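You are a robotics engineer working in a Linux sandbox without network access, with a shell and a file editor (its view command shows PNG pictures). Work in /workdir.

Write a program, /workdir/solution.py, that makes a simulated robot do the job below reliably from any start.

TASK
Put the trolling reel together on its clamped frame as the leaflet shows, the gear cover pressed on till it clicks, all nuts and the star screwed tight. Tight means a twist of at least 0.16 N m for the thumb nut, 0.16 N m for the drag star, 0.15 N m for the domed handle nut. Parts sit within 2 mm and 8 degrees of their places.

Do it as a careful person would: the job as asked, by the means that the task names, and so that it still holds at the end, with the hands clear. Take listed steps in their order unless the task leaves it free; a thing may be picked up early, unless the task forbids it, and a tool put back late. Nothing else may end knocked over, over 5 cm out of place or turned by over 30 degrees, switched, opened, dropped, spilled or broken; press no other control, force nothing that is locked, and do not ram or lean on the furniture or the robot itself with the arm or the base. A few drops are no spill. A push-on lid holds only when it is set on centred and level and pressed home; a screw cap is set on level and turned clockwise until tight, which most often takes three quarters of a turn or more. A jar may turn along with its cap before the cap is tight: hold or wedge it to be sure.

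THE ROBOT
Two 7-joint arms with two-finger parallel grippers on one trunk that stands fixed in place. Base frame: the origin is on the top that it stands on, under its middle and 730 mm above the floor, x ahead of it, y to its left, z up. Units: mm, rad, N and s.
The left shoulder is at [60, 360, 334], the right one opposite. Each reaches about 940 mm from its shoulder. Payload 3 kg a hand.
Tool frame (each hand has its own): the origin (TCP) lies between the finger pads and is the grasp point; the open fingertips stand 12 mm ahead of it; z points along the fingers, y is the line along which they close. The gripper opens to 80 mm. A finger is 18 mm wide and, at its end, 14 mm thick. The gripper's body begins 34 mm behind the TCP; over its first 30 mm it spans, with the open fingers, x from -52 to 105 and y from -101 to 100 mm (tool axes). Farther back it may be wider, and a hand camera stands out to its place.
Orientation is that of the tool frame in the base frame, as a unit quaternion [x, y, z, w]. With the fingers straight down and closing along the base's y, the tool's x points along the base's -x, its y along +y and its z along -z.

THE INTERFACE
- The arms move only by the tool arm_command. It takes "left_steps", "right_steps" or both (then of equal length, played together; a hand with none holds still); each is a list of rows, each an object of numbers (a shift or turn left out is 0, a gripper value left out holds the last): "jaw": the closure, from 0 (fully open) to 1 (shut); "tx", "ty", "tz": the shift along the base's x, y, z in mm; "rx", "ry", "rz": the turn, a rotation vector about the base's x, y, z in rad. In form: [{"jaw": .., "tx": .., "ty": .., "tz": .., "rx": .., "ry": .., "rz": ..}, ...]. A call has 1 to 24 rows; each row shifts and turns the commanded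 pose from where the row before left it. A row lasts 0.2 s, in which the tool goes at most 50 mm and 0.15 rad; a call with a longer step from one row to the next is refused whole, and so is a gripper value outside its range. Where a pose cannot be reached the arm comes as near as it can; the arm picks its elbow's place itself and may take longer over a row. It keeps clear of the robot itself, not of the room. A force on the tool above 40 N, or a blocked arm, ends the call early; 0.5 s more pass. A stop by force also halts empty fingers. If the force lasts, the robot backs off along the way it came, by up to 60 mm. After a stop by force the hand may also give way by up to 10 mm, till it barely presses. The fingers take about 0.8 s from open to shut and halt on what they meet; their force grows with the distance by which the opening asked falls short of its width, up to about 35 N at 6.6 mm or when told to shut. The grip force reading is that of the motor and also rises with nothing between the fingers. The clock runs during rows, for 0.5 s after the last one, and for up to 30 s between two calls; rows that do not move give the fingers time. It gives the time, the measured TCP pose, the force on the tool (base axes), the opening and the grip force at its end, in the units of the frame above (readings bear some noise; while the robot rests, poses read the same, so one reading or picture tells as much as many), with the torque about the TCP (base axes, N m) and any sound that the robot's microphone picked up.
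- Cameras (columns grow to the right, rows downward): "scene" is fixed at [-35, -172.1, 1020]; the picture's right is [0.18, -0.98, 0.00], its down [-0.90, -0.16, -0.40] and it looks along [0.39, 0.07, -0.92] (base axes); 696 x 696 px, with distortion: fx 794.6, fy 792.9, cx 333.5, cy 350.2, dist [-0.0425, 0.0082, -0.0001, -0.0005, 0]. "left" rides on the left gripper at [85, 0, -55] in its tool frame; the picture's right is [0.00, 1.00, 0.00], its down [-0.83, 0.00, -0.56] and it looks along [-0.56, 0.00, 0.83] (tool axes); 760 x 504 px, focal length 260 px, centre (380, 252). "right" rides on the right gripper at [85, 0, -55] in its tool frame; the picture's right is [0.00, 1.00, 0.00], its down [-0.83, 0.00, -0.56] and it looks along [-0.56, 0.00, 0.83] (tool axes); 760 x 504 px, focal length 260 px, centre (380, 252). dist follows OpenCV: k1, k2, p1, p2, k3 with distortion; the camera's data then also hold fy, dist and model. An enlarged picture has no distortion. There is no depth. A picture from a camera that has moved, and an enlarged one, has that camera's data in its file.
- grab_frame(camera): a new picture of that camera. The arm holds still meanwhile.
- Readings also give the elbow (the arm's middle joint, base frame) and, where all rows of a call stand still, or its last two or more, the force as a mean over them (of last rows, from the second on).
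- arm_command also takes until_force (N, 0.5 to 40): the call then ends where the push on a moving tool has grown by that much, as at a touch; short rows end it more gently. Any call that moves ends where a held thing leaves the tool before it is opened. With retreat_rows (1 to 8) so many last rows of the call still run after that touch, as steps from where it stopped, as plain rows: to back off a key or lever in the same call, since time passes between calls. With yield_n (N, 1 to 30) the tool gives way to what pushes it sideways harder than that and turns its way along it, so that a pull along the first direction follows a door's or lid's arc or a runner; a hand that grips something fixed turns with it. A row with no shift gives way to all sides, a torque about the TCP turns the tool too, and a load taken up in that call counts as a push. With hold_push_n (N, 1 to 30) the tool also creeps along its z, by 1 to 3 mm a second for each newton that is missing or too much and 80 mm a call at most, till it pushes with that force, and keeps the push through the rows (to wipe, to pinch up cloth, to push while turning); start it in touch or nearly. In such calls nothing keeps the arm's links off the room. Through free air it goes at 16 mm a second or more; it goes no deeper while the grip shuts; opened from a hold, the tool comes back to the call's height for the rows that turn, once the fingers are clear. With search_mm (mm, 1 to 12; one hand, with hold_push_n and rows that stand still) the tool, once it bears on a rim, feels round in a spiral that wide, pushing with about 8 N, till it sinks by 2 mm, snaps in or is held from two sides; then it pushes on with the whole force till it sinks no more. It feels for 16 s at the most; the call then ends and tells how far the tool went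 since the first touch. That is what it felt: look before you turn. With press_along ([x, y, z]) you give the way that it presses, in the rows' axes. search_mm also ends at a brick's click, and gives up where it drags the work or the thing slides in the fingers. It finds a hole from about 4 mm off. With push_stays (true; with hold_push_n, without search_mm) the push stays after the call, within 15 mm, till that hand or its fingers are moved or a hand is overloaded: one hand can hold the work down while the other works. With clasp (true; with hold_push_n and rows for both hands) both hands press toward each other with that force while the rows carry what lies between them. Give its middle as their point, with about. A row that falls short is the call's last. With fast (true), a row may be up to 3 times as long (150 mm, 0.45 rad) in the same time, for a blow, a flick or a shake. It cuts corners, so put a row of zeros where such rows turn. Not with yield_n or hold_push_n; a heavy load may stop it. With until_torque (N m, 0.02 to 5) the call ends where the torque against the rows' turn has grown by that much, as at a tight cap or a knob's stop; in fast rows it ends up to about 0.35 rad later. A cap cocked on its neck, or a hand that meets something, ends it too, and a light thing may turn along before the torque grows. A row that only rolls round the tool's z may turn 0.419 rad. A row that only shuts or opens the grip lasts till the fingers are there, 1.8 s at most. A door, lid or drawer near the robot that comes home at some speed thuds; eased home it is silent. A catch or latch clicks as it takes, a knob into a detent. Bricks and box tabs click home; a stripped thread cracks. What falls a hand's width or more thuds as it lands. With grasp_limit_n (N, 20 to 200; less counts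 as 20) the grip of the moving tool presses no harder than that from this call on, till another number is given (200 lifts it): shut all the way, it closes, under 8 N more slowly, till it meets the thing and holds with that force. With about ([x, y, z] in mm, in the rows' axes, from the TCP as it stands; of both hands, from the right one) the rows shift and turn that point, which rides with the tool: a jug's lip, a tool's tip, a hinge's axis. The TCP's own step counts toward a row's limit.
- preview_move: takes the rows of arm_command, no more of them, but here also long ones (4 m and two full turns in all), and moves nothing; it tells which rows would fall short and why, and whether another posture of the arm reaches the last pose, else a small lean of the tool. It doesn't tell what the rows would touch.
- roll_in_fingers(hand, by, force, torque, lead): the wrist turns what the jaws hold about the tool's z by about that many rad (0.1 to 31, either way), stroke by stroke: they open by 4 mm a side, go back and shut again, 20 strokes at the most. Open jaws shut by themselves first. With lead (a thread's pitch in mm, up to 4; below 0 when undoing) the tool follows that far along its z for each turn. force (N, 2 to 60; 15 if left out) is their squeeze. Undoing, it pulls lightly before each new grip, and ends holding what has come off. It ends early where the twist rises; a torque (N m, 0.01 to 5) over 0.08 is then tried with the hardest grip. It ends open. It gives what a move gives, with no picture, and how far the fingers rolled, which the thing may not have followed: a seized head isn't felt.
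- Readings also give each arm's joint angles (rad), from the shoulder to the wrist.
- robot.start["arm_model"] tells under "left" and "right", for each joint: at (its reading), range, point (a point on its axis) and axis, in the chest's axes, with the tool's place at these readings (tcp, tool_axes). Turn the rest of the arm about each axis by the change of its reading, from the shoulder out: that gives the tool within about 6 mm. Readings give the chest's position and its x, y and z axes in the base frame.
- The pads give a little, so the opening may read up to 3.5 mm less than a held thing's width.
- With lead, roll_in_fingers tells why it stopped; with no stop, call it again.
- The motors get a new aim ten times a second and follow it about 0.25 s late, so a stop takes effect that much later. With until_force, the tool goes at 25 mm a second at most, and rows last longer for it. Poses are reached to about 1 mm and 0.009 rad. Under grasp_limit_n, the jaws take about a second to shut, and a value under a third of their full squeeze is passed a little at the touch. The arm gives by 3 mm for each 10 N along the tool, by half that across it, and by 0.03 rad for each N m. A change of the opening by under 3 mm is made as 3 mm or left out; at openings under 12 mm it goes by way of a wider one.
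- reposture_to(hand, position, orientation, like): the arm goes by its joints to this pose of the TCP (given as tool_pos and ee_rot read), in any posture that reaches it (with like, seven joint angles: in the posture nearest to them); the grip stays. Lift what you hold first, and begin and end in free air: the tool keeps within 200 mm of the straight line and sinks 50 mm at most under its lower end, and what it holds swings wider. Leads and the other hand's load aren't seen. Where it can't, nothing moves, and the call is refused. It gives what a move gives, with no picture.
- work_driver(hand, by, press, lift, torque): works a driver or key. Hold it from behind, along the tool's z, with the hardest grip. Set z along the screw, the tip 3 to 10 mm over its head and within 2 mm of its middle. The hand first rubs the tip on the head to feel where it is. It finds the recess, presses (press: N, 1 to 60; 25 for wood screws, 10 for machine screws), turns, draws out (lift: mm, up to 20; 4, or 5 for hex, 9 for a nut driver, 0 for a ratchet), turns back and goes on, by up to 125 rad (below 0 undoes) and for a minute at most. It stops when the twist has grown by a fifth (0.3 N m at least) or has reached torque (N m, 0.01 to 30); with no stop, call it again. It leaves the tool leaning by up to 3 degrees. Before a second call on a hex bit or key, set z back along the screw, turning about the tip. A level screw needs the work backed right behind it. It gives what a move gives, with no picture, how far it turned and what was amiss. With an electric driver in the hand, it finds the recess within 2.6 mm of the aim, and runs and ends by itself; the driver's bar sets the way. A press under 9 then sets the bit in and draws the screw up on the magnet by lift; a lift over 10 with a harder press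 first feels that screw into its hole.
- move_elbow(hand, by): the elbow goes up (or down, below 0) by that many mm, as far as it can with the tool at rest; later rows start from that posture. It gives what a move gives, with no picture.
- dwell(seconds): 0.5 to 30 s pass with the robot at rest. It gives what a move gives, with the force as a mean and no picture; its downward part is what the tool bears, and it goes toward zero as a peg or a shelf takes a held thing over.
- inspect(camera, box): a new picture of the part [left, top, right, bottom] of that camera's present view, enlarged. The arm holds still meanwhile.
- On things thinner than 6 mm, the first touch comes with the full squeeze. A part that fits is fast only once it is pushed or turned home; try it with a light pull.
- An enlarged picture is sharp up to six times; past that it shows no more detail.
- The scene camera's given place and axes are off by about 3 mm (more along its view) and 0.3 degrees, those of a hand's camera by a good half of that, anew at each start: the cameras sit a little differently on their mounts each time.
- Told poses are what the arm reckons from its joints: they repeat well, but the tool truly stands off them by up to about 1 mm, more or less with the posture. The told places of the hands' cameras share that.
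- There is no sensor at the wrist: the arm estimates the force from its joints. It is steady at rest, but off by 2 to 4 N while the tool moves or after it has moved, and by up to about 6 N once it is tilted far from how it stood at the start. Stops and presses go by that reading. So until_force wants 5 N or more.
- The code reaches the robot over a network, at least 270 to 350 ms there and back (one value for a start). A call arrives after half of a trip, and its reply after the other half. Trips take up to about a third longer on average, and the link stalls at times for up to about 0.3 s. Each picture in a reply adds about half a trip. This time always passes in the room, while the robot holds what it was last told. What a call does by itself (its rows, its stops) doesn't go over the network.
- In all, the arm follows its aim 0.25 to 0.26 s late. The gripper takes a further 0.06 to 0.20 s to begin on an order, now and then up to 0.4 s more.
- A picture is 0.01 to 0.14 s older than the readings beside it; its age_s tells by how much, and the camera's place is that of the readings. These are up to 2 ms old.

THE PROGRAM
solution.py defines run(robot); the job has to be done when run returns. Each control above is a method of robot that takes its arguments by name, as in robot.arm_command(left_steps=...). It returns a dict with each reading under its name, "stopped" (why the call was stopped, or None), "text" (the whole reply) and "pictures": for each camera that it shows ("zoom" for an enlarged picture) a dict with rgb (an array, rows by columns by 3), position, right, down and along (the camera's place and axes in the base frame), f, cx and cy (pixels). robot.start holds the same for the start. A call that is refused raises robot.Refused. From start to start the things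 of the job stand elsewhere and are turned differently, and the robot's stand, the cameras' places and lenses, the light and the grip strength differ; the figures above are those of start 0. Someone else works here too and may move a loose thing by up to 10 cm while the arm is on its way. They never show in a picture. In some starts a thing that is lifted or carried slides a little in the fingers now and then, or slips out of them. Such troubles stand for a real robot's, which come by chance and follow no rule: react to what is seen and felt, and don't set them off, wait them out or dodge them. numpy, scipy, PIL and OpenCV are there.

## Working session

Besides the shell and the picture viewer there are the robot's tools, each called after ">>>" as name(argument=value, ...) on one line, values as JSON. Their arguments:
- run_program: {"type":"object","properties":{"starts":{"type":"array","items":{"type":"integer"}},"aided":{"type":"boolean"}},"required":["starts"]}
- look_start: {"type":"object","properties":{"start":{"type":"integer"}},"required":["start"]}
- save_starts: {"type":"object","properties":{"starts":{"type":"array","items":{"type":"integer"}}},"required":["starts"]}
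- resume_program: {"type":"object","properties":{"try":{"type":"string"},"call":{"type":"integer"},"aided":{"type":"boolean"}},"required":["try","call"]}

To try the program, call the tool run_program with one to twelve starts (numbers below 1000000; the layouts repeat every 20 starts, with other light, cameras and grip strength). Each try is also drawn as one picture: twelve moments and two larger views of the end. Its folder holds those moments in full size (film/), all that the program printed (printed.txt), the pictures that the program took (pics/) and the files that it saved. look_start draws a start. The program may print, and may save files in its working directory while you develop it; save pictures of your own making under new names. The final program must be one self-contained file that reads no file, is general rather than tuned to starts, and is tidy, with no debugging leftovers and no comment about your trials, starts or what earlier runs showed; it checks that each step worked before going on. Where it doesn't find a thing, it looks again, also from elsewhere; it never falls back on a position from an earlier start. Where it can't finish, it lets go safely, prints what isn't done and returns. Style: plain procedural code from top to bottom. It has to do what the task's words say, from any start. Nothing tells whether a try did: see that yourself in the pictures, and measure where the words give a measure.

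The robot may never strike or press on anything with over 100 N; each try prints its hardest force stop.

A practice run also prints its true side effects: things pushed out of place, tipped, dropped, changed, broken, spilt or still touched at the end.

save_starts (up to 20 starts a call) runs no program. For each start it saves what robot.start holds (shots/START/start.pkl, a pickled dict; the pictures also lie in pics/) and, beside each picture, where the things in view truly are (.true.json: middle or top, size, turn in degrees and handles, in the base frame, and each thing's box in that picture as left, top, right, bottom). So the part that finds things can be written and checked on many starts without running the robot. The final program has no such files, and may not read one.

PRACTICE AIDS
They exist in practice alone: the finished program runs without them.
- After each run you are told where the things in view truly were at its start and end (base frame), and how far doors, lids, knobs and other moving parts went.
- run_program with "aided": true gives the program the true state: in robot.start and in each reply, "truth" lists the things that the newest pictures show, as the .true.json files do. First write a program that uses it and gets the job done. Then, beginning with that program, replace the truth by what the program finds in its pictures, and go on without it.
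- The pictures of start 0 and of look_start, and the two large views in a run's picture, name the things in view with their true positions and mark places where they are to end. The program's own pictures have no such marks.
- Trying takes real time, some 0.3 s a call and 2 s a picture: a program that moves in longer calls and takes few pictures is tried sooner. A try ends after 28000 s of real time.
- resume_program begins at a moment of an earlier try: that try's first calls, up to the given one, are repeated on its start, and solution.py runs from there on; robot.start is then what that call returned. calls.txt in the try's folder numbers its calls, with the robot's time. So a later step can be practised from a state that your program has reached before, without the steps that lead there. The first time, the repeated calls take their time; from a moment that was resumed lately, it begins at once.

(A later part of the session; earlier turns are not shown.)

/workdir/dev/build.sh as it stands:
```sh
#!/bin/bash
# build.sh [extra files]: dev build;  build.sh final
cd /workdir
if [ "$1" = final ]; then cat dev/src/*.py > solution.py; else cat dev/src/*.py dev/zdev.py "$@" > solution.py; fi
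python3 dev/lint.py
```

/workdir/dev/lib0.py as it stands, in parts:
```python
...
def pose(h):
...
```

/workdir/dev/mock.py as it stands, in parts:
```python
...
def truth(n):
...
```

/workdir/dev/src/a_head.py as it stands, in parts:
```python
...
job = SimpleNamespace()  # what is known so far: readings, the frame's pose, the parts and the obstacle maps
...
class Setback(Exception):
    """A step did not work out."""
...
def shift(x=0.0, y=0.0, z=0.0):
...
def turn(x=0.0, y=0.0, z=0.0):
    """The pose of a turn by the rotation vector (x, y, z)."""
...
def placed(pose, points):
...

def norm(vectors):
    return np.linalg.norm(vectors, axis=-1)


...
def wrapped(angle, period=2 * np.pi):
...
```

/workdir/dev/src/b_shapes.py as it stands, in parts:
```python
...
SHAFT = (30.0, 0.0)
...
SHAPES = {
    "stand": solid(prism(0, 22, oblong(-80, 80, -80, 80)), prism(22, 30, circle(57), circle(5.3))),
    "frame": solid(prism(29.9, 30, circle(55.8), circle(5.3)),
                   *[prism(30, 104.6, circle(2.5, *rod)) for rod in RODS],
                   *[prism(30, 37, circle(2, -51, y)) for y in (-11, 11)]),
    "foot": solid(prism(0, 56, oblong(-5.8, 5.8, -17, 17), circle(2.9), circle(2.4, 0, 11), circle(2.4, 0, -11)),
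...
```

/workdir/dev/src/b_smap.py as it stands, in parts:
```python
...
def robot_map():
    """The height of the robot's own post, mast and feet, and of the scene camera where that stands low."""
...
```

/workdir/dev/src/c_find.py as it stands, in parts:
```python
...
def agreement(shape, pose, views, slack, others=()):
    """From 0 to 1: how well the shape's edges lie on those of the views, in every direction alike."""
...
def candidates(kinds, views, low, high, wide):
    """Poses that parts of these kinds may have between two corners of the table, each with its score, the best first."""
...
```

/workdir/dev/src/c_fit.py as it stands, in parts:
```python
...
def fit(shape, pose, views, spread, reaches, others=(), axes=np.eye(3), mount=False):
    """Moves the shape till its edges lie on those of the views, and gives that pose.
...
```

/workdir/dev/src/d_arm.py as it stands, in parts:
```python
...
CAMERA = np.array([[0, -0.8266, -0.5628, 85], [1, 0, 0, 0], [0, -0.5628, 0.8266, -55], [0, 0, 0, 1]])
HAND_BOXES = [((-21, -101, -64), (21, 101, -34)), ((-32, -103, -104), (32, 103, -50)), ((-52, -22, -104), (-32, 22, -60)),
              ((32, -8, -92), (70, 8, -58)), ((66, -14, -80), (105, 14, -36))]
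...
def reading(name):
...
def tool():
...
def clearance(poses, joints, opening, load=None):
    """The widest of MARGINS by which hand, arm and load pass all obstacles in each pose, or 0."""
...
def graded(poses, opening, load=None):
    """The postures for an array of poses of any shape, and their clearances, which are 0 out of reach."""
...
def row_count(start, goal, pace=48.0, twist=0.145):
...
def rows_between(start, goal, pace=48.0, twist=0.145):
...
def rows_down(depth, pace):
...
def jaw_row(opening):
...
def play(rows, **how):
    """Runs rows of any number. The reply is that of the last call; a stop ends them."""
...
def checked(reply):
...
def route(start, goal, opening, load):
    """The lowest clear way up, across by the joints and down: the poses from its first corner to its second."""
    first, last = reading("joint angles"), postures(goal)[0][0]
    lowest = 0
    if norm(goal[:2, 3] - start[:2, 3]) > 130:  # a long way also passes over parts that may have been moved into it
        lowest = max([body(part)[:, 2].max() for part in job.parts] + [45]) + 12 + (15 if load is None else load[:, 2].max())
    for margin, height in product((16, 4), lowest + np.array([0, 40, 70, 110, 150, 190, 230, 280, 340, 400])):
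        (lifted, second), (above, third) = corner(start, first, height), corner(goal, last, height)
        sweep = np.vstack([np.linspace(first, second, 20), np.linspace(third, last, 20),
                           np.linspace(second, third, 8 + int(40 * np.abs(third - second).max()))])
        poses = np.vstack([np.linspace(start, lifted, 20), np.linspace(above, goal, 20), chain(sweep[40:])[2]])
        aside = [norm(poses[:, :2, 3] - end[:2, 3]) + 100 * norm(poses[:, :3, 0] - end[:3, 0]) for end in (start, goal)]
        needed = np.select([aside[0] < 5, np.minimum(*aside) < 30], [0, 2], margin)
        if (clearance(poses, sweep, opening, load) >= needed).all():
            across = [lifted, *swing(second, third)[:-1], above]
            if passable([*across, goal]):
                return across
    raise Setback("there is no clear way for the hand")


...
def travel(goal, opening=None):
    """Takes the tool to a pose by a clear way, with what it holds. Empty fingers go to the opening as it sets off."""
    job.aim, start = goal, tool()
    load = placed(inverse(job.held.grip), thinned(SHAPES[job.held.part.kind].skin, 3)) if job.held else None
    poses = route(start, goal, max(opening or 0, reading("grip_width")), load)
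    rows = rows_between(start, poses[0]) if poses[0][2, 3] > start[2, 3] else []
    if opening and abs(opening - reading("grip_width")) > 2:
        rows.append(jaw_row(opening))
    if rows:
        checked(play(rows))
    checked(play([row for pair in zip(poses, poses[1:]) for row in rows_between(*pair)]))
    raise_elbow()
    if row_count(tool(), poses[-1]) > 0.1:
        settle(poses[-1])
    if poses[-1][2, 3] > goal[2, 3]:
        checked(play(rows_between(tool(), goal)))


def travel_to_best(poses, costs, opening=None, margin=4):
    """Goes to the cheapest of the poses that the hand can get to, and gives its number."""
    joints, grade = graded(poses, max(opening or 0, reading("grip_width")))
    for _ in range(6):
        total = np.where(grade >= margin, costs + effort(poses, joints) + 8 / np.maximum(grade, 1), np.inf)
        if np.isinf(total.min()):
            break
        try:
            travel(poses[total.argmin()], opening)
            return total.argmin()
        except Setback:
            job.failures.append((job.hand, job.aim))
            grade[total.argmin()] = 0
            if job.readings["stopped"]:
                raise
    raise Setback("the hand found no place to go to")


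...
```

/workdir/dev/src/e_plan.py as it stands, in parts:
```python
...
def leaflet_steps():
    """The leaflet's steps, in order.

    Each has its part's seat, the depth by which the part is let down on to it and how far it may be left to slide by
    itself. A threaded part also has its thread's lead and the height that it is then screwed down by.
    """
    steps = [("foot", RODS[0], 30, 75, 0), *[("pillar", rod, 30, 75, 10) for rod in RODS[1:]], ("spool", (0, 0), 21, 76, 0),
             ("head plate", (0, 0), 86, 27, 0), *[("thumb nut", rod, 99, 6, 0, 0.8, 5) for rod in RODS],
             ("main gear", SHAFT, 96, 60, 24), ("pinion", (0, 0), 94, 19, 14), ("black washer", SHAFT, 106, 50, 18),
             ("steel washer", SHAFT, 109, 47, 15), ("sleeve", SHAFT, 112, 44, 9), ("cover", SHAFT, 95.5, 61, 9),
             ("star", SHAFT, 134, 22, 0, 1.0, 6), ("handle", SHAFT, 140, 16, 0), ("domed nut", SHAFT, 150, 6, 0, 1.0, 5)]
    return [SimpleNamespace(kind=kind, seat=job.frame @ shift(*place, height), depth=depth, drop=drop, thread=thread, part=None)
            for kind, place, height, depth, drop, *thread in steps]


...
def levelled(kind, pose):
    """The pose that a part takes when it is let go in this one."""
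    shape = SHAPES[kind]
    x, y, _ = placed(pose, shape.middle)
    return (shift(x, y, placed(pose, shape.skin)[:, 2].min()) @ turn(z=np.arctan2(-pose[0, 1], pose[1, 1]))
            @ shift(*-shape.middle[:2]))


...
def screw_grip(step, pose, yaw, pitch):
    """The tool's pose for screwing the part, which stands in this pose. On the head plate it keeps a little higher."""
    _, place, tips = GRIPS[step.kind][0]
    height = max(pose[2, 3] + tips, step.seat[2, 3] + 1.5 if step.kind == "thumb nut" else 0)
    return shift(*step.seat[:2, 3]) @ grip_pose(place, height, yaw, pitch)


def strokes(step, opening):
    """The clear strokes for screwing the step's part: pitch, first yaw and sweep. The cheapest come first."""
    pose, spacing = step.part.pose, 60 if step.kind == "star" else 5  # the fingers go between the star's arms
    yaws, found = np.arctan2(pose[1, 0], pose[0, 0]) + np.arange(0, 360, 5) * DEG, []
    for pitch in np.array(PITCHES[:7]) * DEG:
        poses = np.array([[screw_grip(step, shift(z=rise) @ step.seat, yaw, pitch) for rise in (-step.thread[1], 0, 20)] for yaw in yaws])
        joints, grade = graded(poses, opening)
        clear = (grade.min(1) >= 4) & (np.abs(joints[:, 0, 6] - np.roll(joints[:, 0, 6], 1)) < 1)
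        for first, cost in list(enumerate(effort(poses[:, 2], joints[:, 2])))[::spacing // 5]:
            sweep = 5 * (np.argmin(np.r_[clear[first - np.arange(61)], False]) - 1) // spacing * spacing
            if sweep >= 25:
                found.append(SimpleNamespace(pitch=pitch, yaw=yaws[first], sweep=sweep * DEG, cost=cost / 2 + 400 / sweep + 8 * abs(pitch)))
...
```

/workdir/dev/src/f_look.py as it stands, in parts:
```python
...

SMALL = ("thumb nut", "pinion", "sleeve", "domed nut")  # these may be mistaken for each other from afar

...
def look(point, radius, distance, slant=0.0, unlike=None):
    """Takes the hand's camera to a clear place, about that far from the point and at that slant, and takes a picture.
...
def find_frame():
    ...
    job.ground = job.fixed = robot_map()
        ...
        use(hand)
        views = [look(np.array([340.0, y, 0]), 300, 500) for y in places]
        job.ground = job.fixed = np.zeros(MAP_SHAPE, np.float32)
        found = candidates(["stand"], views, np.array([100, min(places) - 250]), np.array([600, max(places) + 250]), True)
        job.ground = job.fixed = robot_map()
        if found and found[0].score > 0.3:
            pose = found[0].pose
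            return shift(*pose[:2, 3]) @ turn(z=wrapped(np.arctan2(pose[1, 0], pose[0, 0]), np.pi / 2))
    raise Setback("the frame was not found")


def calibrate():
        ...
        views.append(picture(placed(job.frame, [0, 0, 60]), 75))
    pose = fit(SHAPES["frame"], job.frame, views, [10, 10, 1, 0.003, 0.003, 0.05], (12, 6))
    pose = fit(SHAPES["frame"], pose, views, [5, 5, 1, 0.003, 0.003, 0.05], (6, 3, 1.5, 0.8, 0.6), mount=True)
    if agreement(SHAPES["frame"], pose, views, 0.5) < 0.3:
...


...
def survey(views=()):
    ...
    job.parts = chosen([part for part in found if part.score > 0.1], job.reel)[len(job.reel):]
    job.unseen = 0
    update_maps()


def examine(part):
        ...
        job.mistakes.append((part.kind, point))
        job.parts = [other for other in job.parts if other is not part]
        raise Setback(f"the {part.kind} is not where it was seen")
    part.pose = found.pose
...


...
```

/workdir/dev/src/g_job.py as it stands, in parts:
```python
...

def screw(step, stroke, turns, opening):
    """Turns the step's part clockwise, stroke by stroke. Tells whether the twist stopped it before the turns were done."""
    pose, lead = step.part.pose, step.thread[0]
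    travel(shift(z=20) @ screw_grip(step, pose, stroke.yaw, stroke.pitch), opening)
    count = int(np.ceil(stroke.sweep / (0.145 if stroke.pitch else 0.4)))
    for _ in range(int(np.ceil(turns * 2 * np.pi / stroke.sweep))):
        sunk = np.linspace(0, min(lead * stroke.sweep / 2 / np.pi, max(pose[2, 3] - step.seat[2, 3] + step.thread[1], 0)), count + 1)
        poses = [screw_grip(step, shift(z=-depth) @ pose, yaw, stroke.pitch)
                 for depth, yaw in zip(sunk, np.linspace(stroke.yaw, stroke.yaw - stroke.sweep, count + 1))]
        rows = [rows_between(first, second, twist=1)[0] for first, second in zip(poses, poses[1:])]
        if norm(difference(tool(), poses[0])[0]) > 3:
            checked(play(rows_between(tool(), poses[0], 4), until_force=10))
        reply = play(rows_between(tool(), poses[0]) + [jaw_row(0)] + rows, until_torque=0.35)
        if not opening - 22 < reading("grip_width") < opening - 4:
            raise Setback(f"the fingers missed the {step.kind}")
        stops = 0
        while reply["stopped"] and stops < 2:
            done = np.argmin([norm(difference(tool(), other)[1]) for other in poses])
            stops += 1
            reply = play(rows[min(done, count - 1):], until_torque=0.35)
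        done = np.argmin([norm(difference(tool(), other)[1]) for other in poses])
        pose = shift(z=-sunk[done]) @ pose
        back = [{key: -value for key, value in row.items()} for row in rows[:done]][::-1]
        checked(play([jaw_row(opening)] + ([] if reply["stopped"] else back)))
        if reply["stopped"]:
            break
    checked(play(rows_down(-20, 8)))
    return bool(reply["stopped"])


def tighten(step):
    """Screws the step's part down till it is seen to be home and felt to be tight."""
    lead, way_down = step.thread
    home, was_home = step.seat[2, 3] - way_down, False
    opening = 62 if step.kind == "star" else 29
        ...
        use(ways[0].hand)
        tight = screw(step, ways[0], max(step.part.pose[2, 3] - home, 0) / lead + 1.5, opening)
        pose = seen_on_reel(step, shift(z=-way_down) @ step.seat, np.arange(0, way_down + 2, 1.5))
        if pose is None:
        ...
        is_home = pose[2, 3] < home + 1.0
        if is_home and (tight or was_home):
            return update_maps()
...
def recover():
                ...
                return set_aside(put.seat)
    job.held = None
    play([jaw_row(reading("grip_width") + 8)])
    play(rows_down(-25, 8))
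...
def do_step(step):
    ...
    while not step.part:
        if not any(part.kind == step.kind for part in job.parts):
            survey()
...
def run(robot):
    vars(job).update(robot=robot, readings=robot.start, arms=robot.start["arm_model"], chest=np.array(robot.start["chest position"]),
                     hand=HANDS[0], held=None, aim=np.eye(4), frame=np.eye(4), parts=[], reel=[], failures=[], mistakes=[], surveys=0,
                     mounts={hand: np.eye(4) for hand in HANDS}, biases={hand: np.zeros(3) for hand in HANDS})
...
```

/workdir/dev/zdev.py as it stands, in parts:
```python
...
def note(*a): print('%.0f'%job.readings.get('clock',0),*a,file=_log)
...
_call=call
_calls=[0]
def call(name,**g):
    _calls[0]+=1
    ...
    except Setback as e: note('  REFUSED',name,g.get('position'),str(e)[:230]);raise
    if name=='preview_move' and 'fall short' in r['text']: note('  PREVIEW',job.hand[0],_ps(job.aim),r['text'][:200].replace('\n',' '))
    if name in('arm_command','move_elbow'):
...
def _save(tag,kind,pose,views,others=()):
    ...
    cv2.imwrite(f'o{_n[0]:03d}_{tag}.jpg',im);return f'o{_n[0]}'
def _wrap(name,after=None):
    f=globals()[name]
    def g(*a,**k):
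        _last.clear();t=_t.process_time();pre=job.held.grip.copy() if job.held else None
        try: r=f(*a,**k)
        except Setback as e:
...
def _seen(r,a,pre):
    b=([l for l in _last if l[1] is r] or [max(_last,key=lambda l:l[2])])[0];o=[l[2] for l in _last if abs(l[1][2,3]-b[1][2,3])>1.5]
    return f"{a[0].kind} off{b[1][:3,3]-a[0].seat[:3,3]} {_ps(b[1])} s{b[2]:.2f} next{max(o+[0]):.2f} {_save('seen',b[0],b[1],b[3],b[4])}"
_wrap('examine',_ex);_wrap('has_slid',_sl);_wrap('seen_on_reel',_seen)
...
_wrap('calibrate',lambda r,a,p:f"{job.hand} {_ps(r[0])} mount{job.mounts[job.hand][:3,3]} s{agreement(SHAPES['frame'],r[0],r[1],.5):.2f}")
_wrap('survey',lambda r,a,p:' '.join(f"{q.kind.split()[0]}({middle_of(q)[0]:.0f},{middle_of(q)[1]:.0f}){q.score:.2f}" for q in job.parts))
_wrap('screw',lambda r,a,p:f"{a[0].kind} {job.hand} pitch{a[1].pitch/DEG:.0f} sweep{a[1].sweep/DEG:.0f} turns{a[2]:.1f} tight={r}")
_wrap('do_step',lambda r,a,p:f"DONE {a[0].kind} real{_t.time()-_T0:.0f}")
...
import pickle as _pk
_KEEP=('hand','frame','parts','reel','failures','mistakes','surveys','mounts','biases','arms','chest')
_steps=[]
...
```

View /workdir/v/a.png

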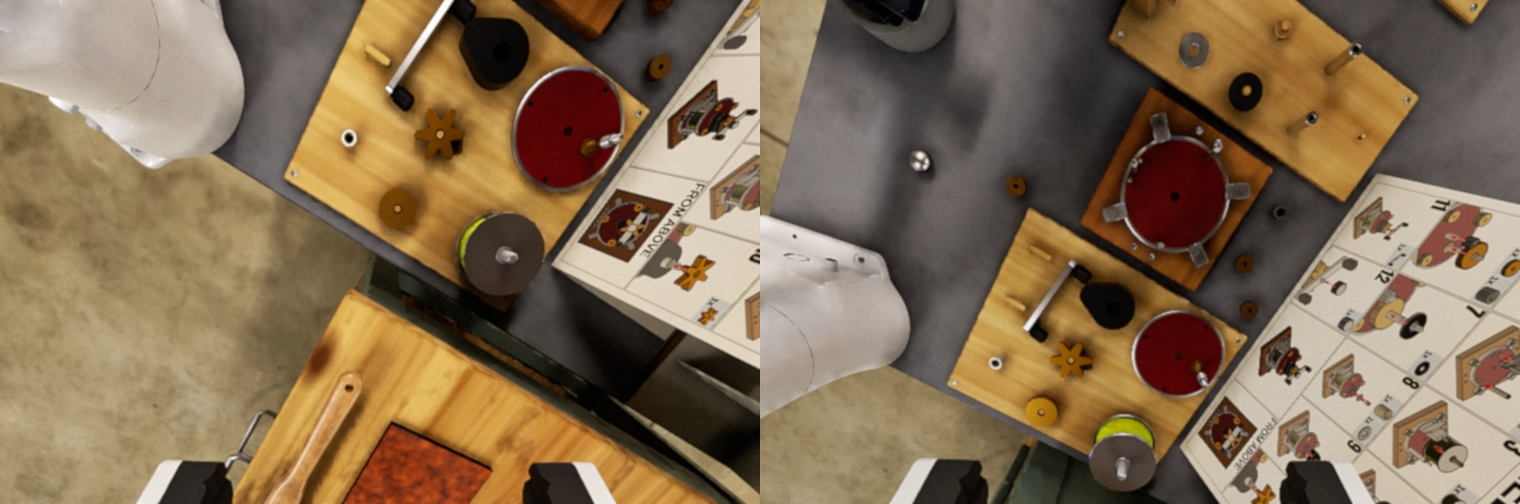

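```bash
cd /workdir && python3 - <<'E'
p='dev/src/f_look.py';s=open(p).read()
a=s.index('''        found = candidates(["stand"]''');b=s.index('    raise Setback("the frame was not found")')
s=s[:a]+'''        found = candidates(["stand"], views, np.array([100, min(places) - 250]), np.array([600, max(places) + 250]), True)
        job.ground = job.fixed = robot_map()
        poses = [shift(*part.pose[:2, 3]) @ turn(z=wrapped(yaw_of(part.pose), np.pi / 2)) for part in found]
        poses = [fit(SHAPES["stand"], pose, views, [8, 8, *ON_TABLE, 0.1], (10, 5, 2.5)) for pose in poses]
        scores = [agreement(SHAPES["stand"], pose, views, 1.3) for pose in poses]
        if max(scores, default=0) > 0.5:
            return poses[np.argmax(scores)]
'''+s[b:]
s=s.replace('''[10, 10, 1, 0.003, 0.003, 0.05], (12, 6))''','''[10, 10, *ON_TABLE, 0.05], (12, 6))''').replace('''[5, 5, 1, 0.003, 0.003, 0.05], (6, 3''','''[5, 5, *ON_TABLE, 0.05], (6, 3''')
s=s.replace('''SMALL = (''','''ON_TABLE = (1e-3, 1e-5, 1e-5)  # the spread of height and lean for what stands flat on the table
SMALL = (''')
s=s.replace('''    job.unseen = 0
''','''    job.unseen, job.stale = 0, False
''')
s=s.replace('''        job.parts = [other for other in job.parts if other is not part]
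        raise Setback(f"the {part.kind} is not where''','''        job.stale = True
        raise Setback(f"the {part.kind} is not where''')
s=s.replace("views = [look(np.array([340.0, y, 0]), 300, 500) for y in places]","views = [look(np.array([340.0, y, 0]), 300, 500 - 40 * (len(job.failures) % 3)) for y in places]")
open(p,'w').write(s)

p='dev/src/a_head.py';s=open(p).read()
s=s.replace('''def norm(vectors):''','''def yaw_of(pose):
    return np.arctan2(-pose[0, 1], pose[1, 1])


def norm(vectors):''')
open(p,'w').write(s)

p='dev/src/d_arm.py';s=open(p).read()
s=s.replace("((-52, -22, -104), (-32, 22, -60))","((-52, -22, -104), (-21, 22, -45))")
s=s.replace('''        if (clearance(poses, sweep, opening, load) >= needed).all():
''','''        grades = np.r_[clearance(poses[:20], sweep[:20], reading("grip_width"), load), clearance(poses[20:], sweep[20:], opening, load)]
        if (grades >= needed).all():
''')
s=s.replace('''poses = route(start, goal, max(opening or 0, reading("grip_width")), load)''','''poses = route(start, goal, opening or reading("grip_width"), load)''')
s=s.replace('''graded(poses, max(opening or 0, reading("grip_width")))''','''graded(poses, opening or reading("grip_width"))''')
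open(p,'w').write(s)

p='dev/src/e_plan.py';s=open(p).read()
s=s.replace('''("handle", SHAFT, 140, 16, 0), ("domed nut", SHAFT, 150, 6, 0, 1.0, 5)]''','''("handle", SHAFT, 141, 15, 0), ("domed nut", SHAFT, 152, 4, 0, 1.0, 6)]''')
s=s.replace('''step.seat[2, 3] + 1.5 if step.kind''','''step.seat[2, 3] + 3.5 if step.kind''')
s=s.replace("turn(z=np.arctan2(-pose[0, 1], pose[1, 1]))","turn(z=yaw_of(pose))").replace("np.arctan2(pose[1, 0], pose[0, 0]) + np.arange","yaw_of(pose) + np.arange")
open(p,'w').write(s)

p='dev/src/g_job.py';s=open(p).read()
a=s.index('def screw(');b=s.index('def tighten(')
s=s[:a]+'''def screw(step, stroke, turns, opening):
    """Turns the step's part clockwise, stroke by stroke, by that many turns and then on till it is felt to be tight.

    Tells in how many strokes the twist was felt. On a tight nut the pads slip; the star stops the hand.
    """
    pose, (lead, way_down) = step.part.pose, step.thread
    travel(shift(z=20) @ screw_grip(step, pose, stroke.yaw, stroke.pitch), opening)
    checked(play(rows_down(20, 4), until_force=10))
    turned, felt = 0, 0
    while turned < turns + 2.5 and (felt < 3 or turned < turns + 0.5):
        near_end = turned + stroke.sweep / 2 / np.pi > turns - 0.3
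        count = int(np.ceil(stroke.sweep / (0.145 if stroke.pitch or near_end and step.kind == "star" else 0.4)))
        shares = np.linspace(0, stroke.sweep, count + 1)
        sunk = np.minimum(lead * (turned + shares / 2 / np.pi), max(pose[2, 3] - step.seat[2, 3] + way_down, 0))
        poses = [screw_grip(step, shift(z=-depth) @ pose, stroke.yaw - share, stroke.pitch) for depth, share in zip(sunk, shares)]
        rows = [rows_between(*pair, twist=1)[0] for pair in zip(poses, poses[1:])]
        reply = play(rows_between(tool(), poses[0]) + [jaw_row(0)] + rows, until_torque=0.5)
        missed, twist = not opening - 22 < reading("grip_width") < opening - 4, reading("torque")[2]
        if near_end or reply["stopped"]:
            play([jaw_row(opening)])
            felt += bool(reply["stopped"]) or twist - reading("torque")[2] > 0.12
        if missed or "force" in (reply["stopped"] or ""):
            raise Setback(f"the fingers do not get round with the {step.kind}")
        if reply["stopped"] and step.kind == "star":
            break
        done = np.argmin([row_count(tool(), other) for other in poses])
        turned += max(shares[done], 0.5) / 2 / np.pi
        back = [{key: -value for key, value in row.items()} for row in rows[:done]][::-1]
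        checked(play([jaw_row(opening)] + back))
    checked(play(rows_down(-20, 8)))
    return felt


'''+s[b:]
s=s.replace('''        tight = screw(step, ways[0], max(step.part.pose[2, 3] - home, 0) / lead + 1.5, opening)
''','''        felt = screw(step, ways[0], max(step.part.pose[2, 3] - home, 0) / lead, opening)
''').replace("if is_home and (tight or was_home):","if is_home and (felt >= 3 or was_home):")
s=s.replace('''    job.held = None
    play([jaw_row(reading("grip_width") + 8)])''','''    job.held, job.stale = None, job.stale or bool(job.held)
    play([jaw_row(reading("grip_width") + 8)])''')
s=s.replace('''        if not any(part.kind == step.kind for part in job.parts):''','''        if job.stale or not any(part.kind == step.kind for part in job.parts):''')
s=s.replace("surveys=0,","surveys=0, stale=False,")
open(p,'w').write(s)

p='dev/zdev.py';s=open(p).read()
s=s.replace('''    if name=='preview_move' and''','''    for t in r.get('truth') or []: _truth[(t['name'],*np.round(np.array(t['centre'])/60).astype(int))]=t
    if name=='preview_move' and''')
s=s.replace("_calls=[0]\n","_calls=[0];_truth={}\n")
s=s.replace("    def g(*a,**k):\n","    def g(*a,**k):\n        if name in('survey','seen_on_reel'): _truth.clear()\n")
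s=s.replace("for q in job.parts))","for q in job.parts)+'\\n%.0f   TRUTH '%job.readings['clock']+_tr(lambda t:t.get('tilt',0)>5))")
s=s.replace("def _wrap(name","def _tr(f): return ' '.join(f\"{t['name']}{t['centre']}y{t.get('yaw')}t{t.get('tilt')};\" for t in _truth.values() if f(t))\ndef _wrap(name")
s=s.replace("{_save('seen',b[0],b[1],b[3],b[4])}\"","{_save('seen',b[0],b[1],b[3],b[4])} \"+_tr(lambda t:norm(np.array(t['centre'])-placed(b[1],SHAPES[b[0]].middle))<5)")
s=s.replace("tight={r}","felt={r}").replace("'mistakes','surveys',","'mistakes','surveys','stale',")
open(p,'w').write(s)
E
dev/build.sh; python3 -c "
import sys;sys.path.insert(0,'dev');import mock;print(mock.truth(0)[0])"; cat dev/mock.py | sed -n 6,13p
```

```text
{'name': 'reel pillar', 'centre': [415.0, 100.0, 36.0], 'size': [12.0, 12.0, 56.0], 'yaw': -90.0, 'tilt': 0, 'foot_top_z': [8.0, 64.0], 'box': [477, 48, 502, 63]}
def truth(n):
    T={}
    for f in glob.glob(f'/workdir/shots/{n}/pics/*.true.json'):
        d=json.load(open(f)); d=d if isinstance(d,list) else d.get('things',d)
        for t in d: T[(t['name'],tuple(t['centre']))]=t
    return list(T.values())
class Mock:
    class Refused(Exception): pass
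```

```bash
cd /workdir && grep -h -o "truth.\{0,120\}" dev/e*.py dev/lib*.py | head -3; python3 - <<'E'
p='dev/zdev.py';s=open(p).read()
s=s.replace('''    for t in r.get('truth') or []: _truth[(t['name'],*np.round(np.array(t['centre'])/60).astype(int))]=t
''','''    try:
        for t in r.get('truth') or []: _truth[(t['name'],*np.round(np.array(t['centre'])/60).astype(int))]=t
    except Exception as e: note('truth?',e,str(r.get('truth'))[:200])
''')
open(p,'w').write(s)
E
dev/build.sh; (while true; do free -m | awk 'NR==2{print $3}' >> /tmp/mem.txt; sleep 20; done >/dev/null 2>&1 &)
```

```text
truth'))
truth(['foot','pillar'])
truth(['spool'])
```

>>> run_program(starts=[41,43,44,46,49,52,56,57], aided=true)

```text
start 41: the program ran to its end; ended at 798 s after 422 calls; force stops 0; side effects: none; picture: runs/022_start41/film.png
truly, at the start (base frame, mm): reel pillar middle [415.0, 100.0, 36.0], turned -90.0 degrees; reel pillar middle [415.0, 165.0, 36.0], turned -90.0 degrees; reel foot middle [482.0, 148.0, 36.0], turned -49.0 degrees; wound reel spool middle [450.0, -330.0, 56.0], turned -90.0 degrees; reel head plate middle [440.0, -186.0, 43.0], turned -83.0 degrees; small pinion middle [489.0, 227.0, 7.0], turned 89.0 degrees; main gear middle [330.0, -347.0, 19.0], turned -90.0 degrees; black drag washer middle [350.0, 100.0, 19.0], turned -90.0 degrees; steel washer middle [374.0, 161.0, 9.0], turned -89.0 degrees; white spacer sleeve middle [275.0, -269.0, 16.0], turned 80.0 degrees; reel handle middle [239.0, -47.0, 15.0], turned -88.0 degrees; thumb nut middle [256.0, 151.0, 15.0], turned -130.0 degrees; thumb nut middle [207.0, 240.0, 7.0], turned -47.0 degrees; thumb nut middle [170.0, 59.0, 7.0], turned -86.0 degrees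; gear cover middle [119.0, -97.0, 12.0], turned 79.0 degrees; drag star middle [330.0, -260.0, 19.0], turned -90.0 degrees
truly, at the end (base frame, mm): reel pillar middle [415.0, 100.0, 36.0], turned -90.0 degrees; reel pillar middle [415.0, 165.0, 36.0], turned -90.0 degrees; reel foot middle [284.0, -25.0, 58.0], turned -90.0 degrees; wound reel spool middle [450.0, -330.0, 56.0], turned -90.0 degrees; reel head plate middle [440.0, -186.0, 43.0], turned -83.0 degrees; small pinion middle [489.0, 227.0, 7.0], turned 89.0 degrees; main gear middle [330.0, -347.0, 19.0], turned -90.0 degrees; black drag washer middle [350.0, 100.0, 19.0], turned -90.0 degrees; steel washer middle [374.0, 161.0, 9.0], turned -89.0 degrees; white spacer sleeve middle [275.0, -269.0, 16.0], turned 80.0 degrees; reel handle middle [239.0, -47.0, 15.0], turned -88.0 degrees; thumb nut middle [256.0, 151.0, 15.0], turned -130.0 degrees; thumb nut middle [207.0, 240.0, 7.0], turned -47.0 degrees; thumb nut middle [170.0, 59.0, 7.0], turned -86.0 degrees; gear cover middle [119.0, -97.0, 12.0], turned 79.0 degrees; drag star middle [330.0, -260.0, 19.0], turned -90.0 degrees
the foot is not where it was seen; trying again
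the foot is not on its seat; trying again
the foot is not where it was seen; trying again
the foot is not where it was seen; trying again
the foot is not where it was seen; trying again
the foot is not where it was seen; trying again
the foot was not found; trying again
the foot was not found; trying again
Stopped, because the foot was not found. Not done: foot, pillar, pillar, spool, head plate, thumb nut, thumb nut, thumb nut, main gear, pinion, black washer, steel washer, sleeve, cover, star, handle, domed nut

start 43: the program ran to its end; ended at 3055 s after 1560 calls; force stops 3, the hardest at 52 N; side effects: none; picture: runs/022_start43/film.png
truly, at the start (base frame, mm): reel pillar middle [415.0, -100.0, 36.0], turned -90.0 degrees; reel pillar middle [415.0, -35.0, 36.0], turned -90.0 degrees; reel foot middle [446.0, -204.0, 28.0], turned 155.0 degrees; wound reel spool middle [426.0, -558.0, 54.0], turned 60.0 degrees; reel head plate middle [447.0, -383.0, 43.0], turned -93.0 degrees; small pinion middle [150.0, -213.0, 7.0], turned -149.0 degrees; main gear middle [330.0, -547.0, 19.0], turned -90.0 degrees; black drag washer middle [350.0, -100.0, 19.0], turned -90.0 degrees; steel washer middle [278.0, -33.0, 9.0], turned -88.0 degrees; white spacer sleeve middle [205.0, -551.0, 16.0], turned 50.0 degrees; reel handle middle [225.0, -484.0, 23.0], turned -148.0 degrees; thumb nut middle [442.0, 29.0, 7.0], turned 178.0 degrees; thumb nut middle [512.0, -13.0, 15.0], turned 83.0 degrees; thumb nut middle [129.0, -74.0, 7.0], turned -3.0 degrees; gear cover middle [222.0, -196.0, 12.0], turned 18.0 degrees; drag star middle [330.0, -460.0, 19.0], turned -90.0 degrees
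truly, at the end (base frame, mm): reel pillar middle [349.0, -175.0, 58.0], turned -81.0 degrees; reel pillar middle [349.0, -275.0, 58.0], turned -76.0 degrees; reel foot middle [284.0, -225.0, 58.0], turned -90.0 degrees; reel head plate middle [341.0, -225.0, 121.0], turned -90.0 degrees; reel handle middle [225.0, -484.0, 23.0], turned -148.0 degrees; thumb nut middle [349.0, -275.0, 101.0], turned -149.0 degrees; thumb nut middle [289.0, -225.0, 101.0], turned 22.0 degrees; thumb nut middle [349.0, -175.0, 101.0], turned 118.0 degrees; gear cover middle [363.0, -225.0, 106.0], turned -90.0 degrees; drag star middle [371.0, -225.0, 133.0], turned -82.0 degrees
the hand was stopped: stopped in row 4 (left hand): the held thing left the tool; the commanded pose is now the measured one; trying again
the hand was stopped: stopped in row 1 (left hand): the held thing left the tool; the commanded pose is now the measured one; trying again
the hand was stopped: stopped in row 5 (left hand): the held thing left the tool; the commanded pose is now the measured one; trying again
the thumb nut is not in the hand as it should be; trying again
the hand was stopped: stopped in row 1 (left hand): the force on the tool passed its limit at 48 N (the readings are from after the stop); the commanded pose is now the measured one
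the thumb nut is not in the hand as it should be; trying again
the hand was stopped: stopped in row 1 (left hand): the force on the tool passed its limit at 44 N (the readings are from after the stop); the commanded pose is now the measured one
the hand was stopped: stopped in row 2 (right hand): the force on the tool changed by as much as was asked; the commanded pose now lies on the row's line, as far along as the tool got; trying again
the fingers met something on their way down to the main gear; trying again
there is no clear way for the hand; trying again
there is no clear way for the hand; trying again
the star is not in the hand as it should be; trying again
the star is not in the hand as it should be
the star is not in the hand as it should be
the star is not in the hand as it should be
the fingers do not get round with the star; trying again
the star is not on its seat; trying again
the star was not found; trying again
the star is not where it was seen; trying again
the star was not found; trying again
the star was not found; trying again
the star was not found; trying again
Stopped, because the star was not found. Not done: star, handle, domed nut

start 44: the program ran to its end; ended at 2108 s after 1101 calls; force stops 0; side effects: none; picture: runs/022_start44/film.png
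truly, at the start (base frame, mm): reel pillar middle [415.0, 100.0, 36.0], turned -90.0 degrees; reel pillar middle [415.0, 165.0, 36.0], turned -90.0 degrees; reel foot middle [497.0, 223.0, 28.0], turned 19.0 degrees; wound reel spool middle [450.0, -330.0, 56.0], turned -90.0 degrees; reel head plate middle [449.0, -188.0, 43.0], turned -88.0 degrees; small pinion middle [472.0, 74.0, 15.0], turned -116.0 degrees; main gear middle [330.0, -347.0, 19.0], turned -90.0 degrees; black drag washer middle [350.0, 100.0, 19.0], turned -90.0 degrees; steel washer middle [244.0, 103.0, 9.0], turned -90.0 degrees; white spacer sleeve middle [343.0, -202.0, 16.0], turned 174.0 degrees; reel handle middle [230.0, 4.0, 15.0], turned 86.0 degrees; thumb nut middle [240.0, -107.0, 7.0], turned -99.0 degrees; thumb nut middle [288.0, 161.0, 15.0], turned 179.0 degrees; thumb nut middle [110.0, -37.0, 7.0], turned -87.0 degrees; gear cover middle [325.0, -142.0, 20.0], turned 77.0 degrees; drag star middle [330.0, -260.0, 19.0], turned -90.0 degrees
truly, at the end (base frame, mm): reel pillar middle [349.0, -75.0, 58.0], turned -128.0 degrees; reel pillar middle [349.0, 25.0, 58.0], turned -73.0 degrees; reel foot middle [284.0, -25.0, 58.0], turned -90.0 degrees; wound reel spool middle [340.0, -25.0, 67.0], turned -14.0 degrees; reel head plate middle [340.0, -25.0, 121.0], turned -91.0 degrees; small pinion middle [340.0, -25.0, 101.0], turned -123.0 degrees; white spacer sleeve middle [369.0, -25.0, 119.0], turned -128.0 degrees; reel handle middle [230.0, 4.0, 15.0], turned 86.0 degrees; thumb nut middle [349.0, -75.0, 101.0], turned -83.0 degrees; thumb nut middle [289.0, -25.0, 101.0], turned 169.0 degrees; thumb nut middle [349.0, 25.0, 101.0], turned 12.0 degrees; gear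 cover middle [362.0, -25.0, 115.0], turned -94.0 degrees; drag star middle [330.0, -260.0, 19.0], turned -90.0 degrees; domed handle nut middle [133.0, -218.0, 9.0], turned 158.0 degrees; wire brush middle [370.0, -620.0, 170.0], turned -88.0 degrees
the thumb nut is not where it was seen; trying again
the hand fell short of its pose; trying again
the cover is not on its seat; trying again
the cover was not found; trying again
the cover was not found; trying again
the cover was not found; trying again
the cover was not found; trying again
the cover was not found; trying again
the cover was not found; trying again
Stopped, because the cover was not found. Not done: cover, star, handle, domed nut

start 46: the program ran to its end; ended at 332 s after 215 calls; force stops 0; side effects: none; picture: runs/022_start46/film.png
truly, at the start (base frame, mm): reel pillar middle [415.0, -300.0, 36.0], turned -90.0 degrees; reel pillar middle [415.0, -235.0, 36.0], turned -90.0 degrees; reel foot middle [196.0, -369.0, 28.0], turned -169.0 degrees; wound reel spool middle [450.0, -730.0, 56.0], turned -90.0 degrees; reel head plate middle [444.0, -564.0, 43.0], turned -87.0 degrees; small pinion middle [233.0, -492.0, 7.0], turned 178.0 degrees; main gear middle [330.0, -747.0, 19.0], turned -90.0 degrees; black drag washer middle [350.0, -300.0, 19.0], turned -90.0 degrees; steel washer middle [262.0, -238.0, 9.0], turned -96.0 degrees; white spacer sleeve middle [149.0, -638.0, 8.0], turned -161.0 degrees; reel handle middle [232.0, -769.0, 23.0], turned 134.0 degrees; thumb nut middle [238.0, -299.0, 15.0], turned -28.0 degrees; thumb nut middle [459.0, -259.0, 15.0], turned -43.0 degrees; thumb nut middle [496.0, -166.0, 7.0], turned -173.0 degrees; gear cover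 middle [107.0, -528.0, 12.0], turned 82.0 degrees; drag star middle [330.0, -660.0, 19.0], turned -90.0 degrees
truly, at the end (base frame, mm): reel pillar middle [415.0, -300.0, 36.0], turned -90.0 degrees; reel pillar middle [415.0, -235.0, 36.0], turned -90.0 degrees; reel foot middle [196.0, -369.0, 28.0], turned -169.0 degrees; reel head plate middle [444.0, -564.0, 43.0], turned -87.0 degrees; small pinion middle [233.0, -492.0, 7.0], turned 178.0 degrees; black drag washer middle [350.0, -300.0, 19.0], turned -90.0 degrees; thumb nut middle [459.0, -259.0, 15.0], turned -43.0 degrees; thumb nut middle [496.0, -166.0, 7.0], turned -173.0 degrees; domed handle nut middle [208.0, -443.0, 9.0], turned -19.0 degrees
the hand cannot get at the foot; trying again
the hand cannot get at the foot; trying again
the hand cannot get at the foot; trying again
the hand cannot get at the foot; trying again
the hand cannot get at the foot; trying again
the hand cannot get at the foot; trying again
the hand cannot get at the foot; trying again
the hand cannot get at the foot; trying again
Stopped, because the hand cannot get at the foot. Not done: foot, pillar, pillar, spool, head plate, thumb nut, thumb nut, thumb nut, main gear, pinion, black washer, steel washer, sleeve, cover, star, handle, domed nut

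start 49: the program ran to its end; ended at 820 s after 398 calls; force stops 0; side effects: none; picture: runs/022_start49/film.png
truly, at the start (base frame, mm): reel pillar middle [415.0, 100.0, 36.0], turned -90.0 degrees; reel pillar middle [415.0, 165.0, 36.0], turned -90.0 degrees; reel foot middle [476.0, -88.0, 28.0], turned -26.0 degrees; wound reel spool middle [450.0, -330.0, 56.0], turned -90.0 degrees; reel head plate middle [445.0, -193.0, 43.0], turned -90.0 degrees; small pinion middle [322.0, 226.0, 7.0], turned 22.0 degrees; main gear middle [330.0, -347.0, 19.0], turned -90.0 degrees; black drag washer middle [350.0, 100.0, 19.0], turned -90.0 degrees; steel washer middle [350.0, 165.0, 18.0], turned -90.0 degrees; white spacer sleeve middle [319.0, -190.0, 16.0], turned -12.0 degrees; reel handle middle [228.0, -157.0, 31.0], turned -102.0 degrees; thumb nut middle [379.0, 251.0, 11.0], turned -1.0 degrees; thumb nut middle [492.0, 11.0, 7.0], turned 159.0 degrees; gear cover middle [162.0, -46.0, 12.0], turned -69.0 degrees; drag star middle [330.0, -260.0, 19.0], turned -90.0 degrees; domed handle nut middle [169.0, 74.0, 9.0], turned 1.0 degrees
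truly, at the end (base frame, mm): reel pillar middle [415.0, 100.0, 36.0], turned -90.0 degrees; reel pillar middle [415.0, 165.0, 36.0], turned -90.0 degrees; reel foot middle [284.0, -25.0, 58.0], turned -89.0 degrees; wound reel spool middle [450.0, -330.0, 56.0], turned -90.0 degrees; reel head plate middle [445.0, -193.0, 43.0], turned -90.0 degrees; small pinion middle [322.0, 226.0, 7.0], turned 22.0 degrees; main gear middle [330.0, -347.0, 19.0], turned -90.0 degrees; black drag washer middle [350.0, 100.0, 19.0], turned -90.0 degrees; steel washer middle [350.0, 165.0, 18.0], turned -90.0 degrees; white spacer sleeve middle [319.0, -190.0, 16.0], turned -12.0 degrees; reel handle middle [228.0, -157.0, 31.0], turned -102.0 degrees; thumb nut middle [379.0, 251.0, 11.0], turned -1.0 degrees; thumb nut middle [492.0, 11.0, 7.0], turned 159.0 degrees; gear cover middle [162.0, -46.0, 12.0], turned -69.0 degrees; drag star middle [330.0, -260.0, 19.0], turned -90.0 degrees; domed handle nut middle [169.0, 74.0, 9.0], turned 1.0 degrees
the foot is not on its seat; trying again
the foot is not where it was seen; trying again
the foot was not found; trying again
the foot is not where it was seen; trying again
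the foot was not found; trying again
the foot is not where it was seen; trying again
the foot is not where it was seen; trying again
the foot is not where it was seen; trying again
Stopped, because the foot is not where it was seen. Not done: foot, pillar, pillar, spool, head plate, thumb nut, thumb nut, thumb nut, main gear, pinion, black washer, steel washer, sleeve, cover, star, handle, domed nut

start 52: the program ran to its end; ended at 2390 s after 1155 calls; force stops 0; side effects: none; picture: runs/022_start52/film.png
truly, at the start (base frame, mm): reel pillar middle [415.0, 100.0, 36.0], turned -90.0 degrees; reel pillar middle [415.0, 165.0, 36.0], turned -90.0 degrees; reel foot middle [447.0, 228.0, 28.0], turned -47.0 degrees; wound reel spool middle [427.0, -355.0, 54.0], turned -142.0 degrees; reel head plate middle [447.0, -205.0, 43.0], turned -93.0 degrees; small pinion middle [483.0, -39.0, 7.0], turned 130.0 degrees; main gear middle [330.0, -347.0, 19.0], turned -90.0 degrees; black drag washer middle [350.0, 100.0, 19.0], turned -90.0 degrees; steel washer middle [287.0, 133.0, 9.0], turned -114.0 degrees; white spacer sleeve middle [344.0, -148.0, 16.0], turned -1.0 degrees; reel handle middle [153.0, -106.0, 15.0], turned 76.0 degrees; thumb nut middle [371.0, 228.0, 7.0], turned -100.0 degrees; thumb nut middle [562.0, 178.0, 7.0], turned -44.0 degrees; thumb nut middle [101.0, 137.0, 7.0], turned 10.0 degrees; gear cover middle [54.0, -169.0, 12.0], turned -143.0 degrees; drag star middle [330.0, -260.0, 19.0], turned -90.0 degrees
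truly, at the end (base frame, mm): reel foot middle [284.0, -25.0, 58.0], turned -90.0 degrees; reel head plate middle [340.0, -25.0, 121.0], turned -90.0 degrees; small pinion middle [340.0, -25.0, 101.0], turned 3.0 degrees; white spacer sleeve middle [370.0, -25.0, 119.0], turned 15.0 degrees; reel handle middle [153.0, -106.0, 15.0], turned 76.0 degrees; thumb nut middle [349.0, -75.0, 101.0], turned -107.0 degrees; thumb nut middle [289.0, -25.0, 101.0], turned -101.0 degrees; thumb nut middle [349.0, 25.0, 101.0], turned 89.0 degrees; gear cover middle [362.0, -25.0, 116.0], turned -87.0 degrees; drag star middle [330.0, -260.0, 19.0], turned -90.0 degrees; domed handle nut middle [144.0, -21.0, 9.0], turned 6.0 degrees; wire brush middle [370.0, -620.0, 170.0], turned -88.0 degrees
the cover is not where it was seen; trying again
there is no clear way for the hand; trying again
there is no clear way for the hand; trying again
the cover is not on its seat; trying again
the cover was not found; trying again
the cover was not found; trying again
the cover was not found; trying again
the cover was not found; trying again
Stopped, because the cover was not found. Not done: cover, star, handle, domed nut

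start 56: the program ran to its end; ended at 760 s after 351 calls; force stops 0; side effects: none; picture: runs/022_start56/film.png
truly, at the start (base frame, mm): reel pillar middle [415.0, 100.0, 36.0], turned -90.0 degrees; reel pillar middle [415.0, 165.0, 36.0], turned -90.0 degrees; reel foot middle [280.0, 143.0, 36.0], turned -96.0 degrees; wound reel spool middle [450.0, -330.0, 56.0], turned -90.0 degrees; reel head plate middle [437.0, -210.0, 43.0], turned -90.0 degrees; small pinion middle [316.0, 212.0, 7.0], turned 22.0 degrees; main gear middle [330.0, -347.0, 19.0], turned -90.0 degrees; black drag washer middle [350.0, 100.0, 19.0], turned -90.0 degrees; steel washer middle [350.0, 165.0, 18.0], turned -90.0 degrees; white spacer sleeve middle [348.0, -115.0, 15.0], turned -178.0 degrees; reel handle middle [219.0, -246.0, 23.0], turned -25.0 degrees; thumb nut middle [293.0, 272.0, 15.0], turned 159.0 degrees; thumb nut middle [460.0, -64.0, 7.0], turned 64.0 degrees; thumb nut middle [100.0, 13.0, 7.0], turned -7.0 degrees; gear cover middle [167.0, 13.0, 12.0], turned -17.0 degrees; drag star middle [330.0, -260.0, 19.0], turned -90.0 degrees
truly, at the end (base frame, mm): reel pillar middle [348.0, 25.0, 58.0], turned -112.0 degrees; reel pillar middle [348.0, -76.0, 58.0], turned -72.0 degrees; reel foot middle [284.0, -25.0, 58.0], turned -91.0 degrees; wound reel spool middle [340.0, -25.0, 67.0], turned -60.0 degrees; reel head plate middle [339.0, -25.0, 121.0], turned -90.0 degrees; small pinion middle [316.0, 212.0, 7.0], turned 22.0 degrees; main gear middle [330.0, -347.0, 19.0], turned -90.0 degrees; black drag washer middle [350.0, 100.0, 19.0], turned -90.0 degrees; steel washer middle [350.0, 165.0, 18.0], turned -90.0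 degrees; white spacer sleeve middle [348.0, -115.0, 15.0], turned -178.0 degrees; reel handle middle [219.0, -246.0, 23.0], turned -25.0 degrees; thumb nut middle [293.0, 272.0, 15.0], turned 159.0 degrees; thumb nut middle [460.0, -64.0, 7.0], turned 64.0 degrees; thumb nut middle [100.0, 13.0, 7.0], turned -7.0 degrees; gear cover middle [163.0, -52.0, 12.0], turned -19.0 degrees; drag star middle [330.0, -260.0, 19.0], turned -90.0 degrees
the hand cannot get at the sleeve; trying again
the hand cannot get at the thumb nut; trying again
the hand cannot get at the thumb nut; trying again
the hand cannot get at the thumb nut; trying again
the hand cannot get at the thumb nut; trying again
the hand cannot get at the thumb nut; trying again
the hand cannot get at the thumb nut; trying again
the hand cannot get at the thumb nut; trying again
the hand cannot get at the thumb nut; trying again
Stopped, because the hand cannot get at the thumb nut. Not done: thumb nut, thumb nut, thumb nut, main gear, pinion, black washer, steel washer, sleeve, cover, star, handle, domed nut

start 57: the program ran to its end; ended at 2277 s after 1149 calls; force stops 0; side effects: none; picture: runs/022_start57/film.png
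truly, at the start (base frame, mm): reel pillar middle [415.0, 100.0, 36.0], turned -90.0 degrees; reel pillar middle [415.0, 165.0, 36.0], turned -90.0 degrees; reel foot middle [406.0, 233.0, 28.0], turned 8.0 degrees; wound reel spool middle [459.0, -45.0, 45.0], turned -178.0 degrees; reel head plate middle [440.0, -224.0, 43.0], turned -93.0 degrees; small pinion middle [599.0, 161.0, 7.0], turned 152.0 degrees; main gear middle [330.0, -347.0, 19.0], turned -90.0 degrees; black drag washer middle [350.0, 100.0, 19.0], turned -90.0 degrees; steel washer middle [350.0, 165.0, 18.0], turned -90.0 degrees; white spacer sleeve middle [264.0, -293.0, 16.0], turned -179.0 degrees; thumb nut middle [514.0, 236.0, 7.0], turned 13.0 degrees; thumb nut middle [305.0, -180.0, 15.0], turned -15.0 degrees; drag star middle [330.0, -260.0, 19.0], turned -90.0 degrees; domed handle nut middle [413.0, -317.0, 17.0], turned 58.0 degrees; leaflet middle [624.0, -95.0, 133.0], turned -90.0 degrees; rusty steel plate middle [490.0, -620.0, 154.0], turned -87.0 degrees
truly, at the end (base frame, mm): reel pillar middle [348.0, 26.0, 58.0], turned -99.0 degrees; reel pillar middle [349.0, -75.0, 58.0], turned -67.0 degrees; reel foot middle [284.0, -25.0, 58.0], turned -90.0 degrees; wound reel spool middle [340.0, -25.0, 67.0], turned -133.0 degrees; reel head plate middle [340.0, -25.0, 121.0], turned -90.0 degrees; small pinion middle [340.0, -25.0, 101.0], turned -123.0 degrees; main gear middle [370.0, -26.0, 101.0], turned -30.0 degrees; reel handle middle [178.0, 63.0, 15.0], turned -26.0 degrees; thumb nut middle [289.0, -25.0, 101.0], turned 40.0 degrees; thumb nut middle [349.0, -75.0, 101.0], turned -149.0 degrees; thumb nut middle [349.0, 25.0, 101.0], turned -173.0 degrees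; gear cover middle [362.0, -26.0, 115.0], turned -93.0 degrees; drag star middle [330.0, -260.0, 19.0], turned -90.0 degrees; domed handle nut middle [413.0, -317.0, 17.0], turned 58.0 degrees; wire brush middle [370.0, -620.0, 170.0], turned -88.0 degrees; rusty steel plate middle [490.0, -620.0, 154.0], turned -87.0 degrees
truly, parts that move: white mailer tuck flap turns from 90 (shut) to 0 (open) degrees: -0 at the start, -0 to -0 on the way, -0 at the end
the cover is not on its seat; trying again
the cover was not found; trying again
the cover was not found; trying again
the cover was not found; trying again
the cover was not found; trying again
the cover was not found; trying again
the cover was not found; trying again
the cover was not found; trying again
Stopped, because the cover was not found. Not done: cover, star, handle, domed nut
```

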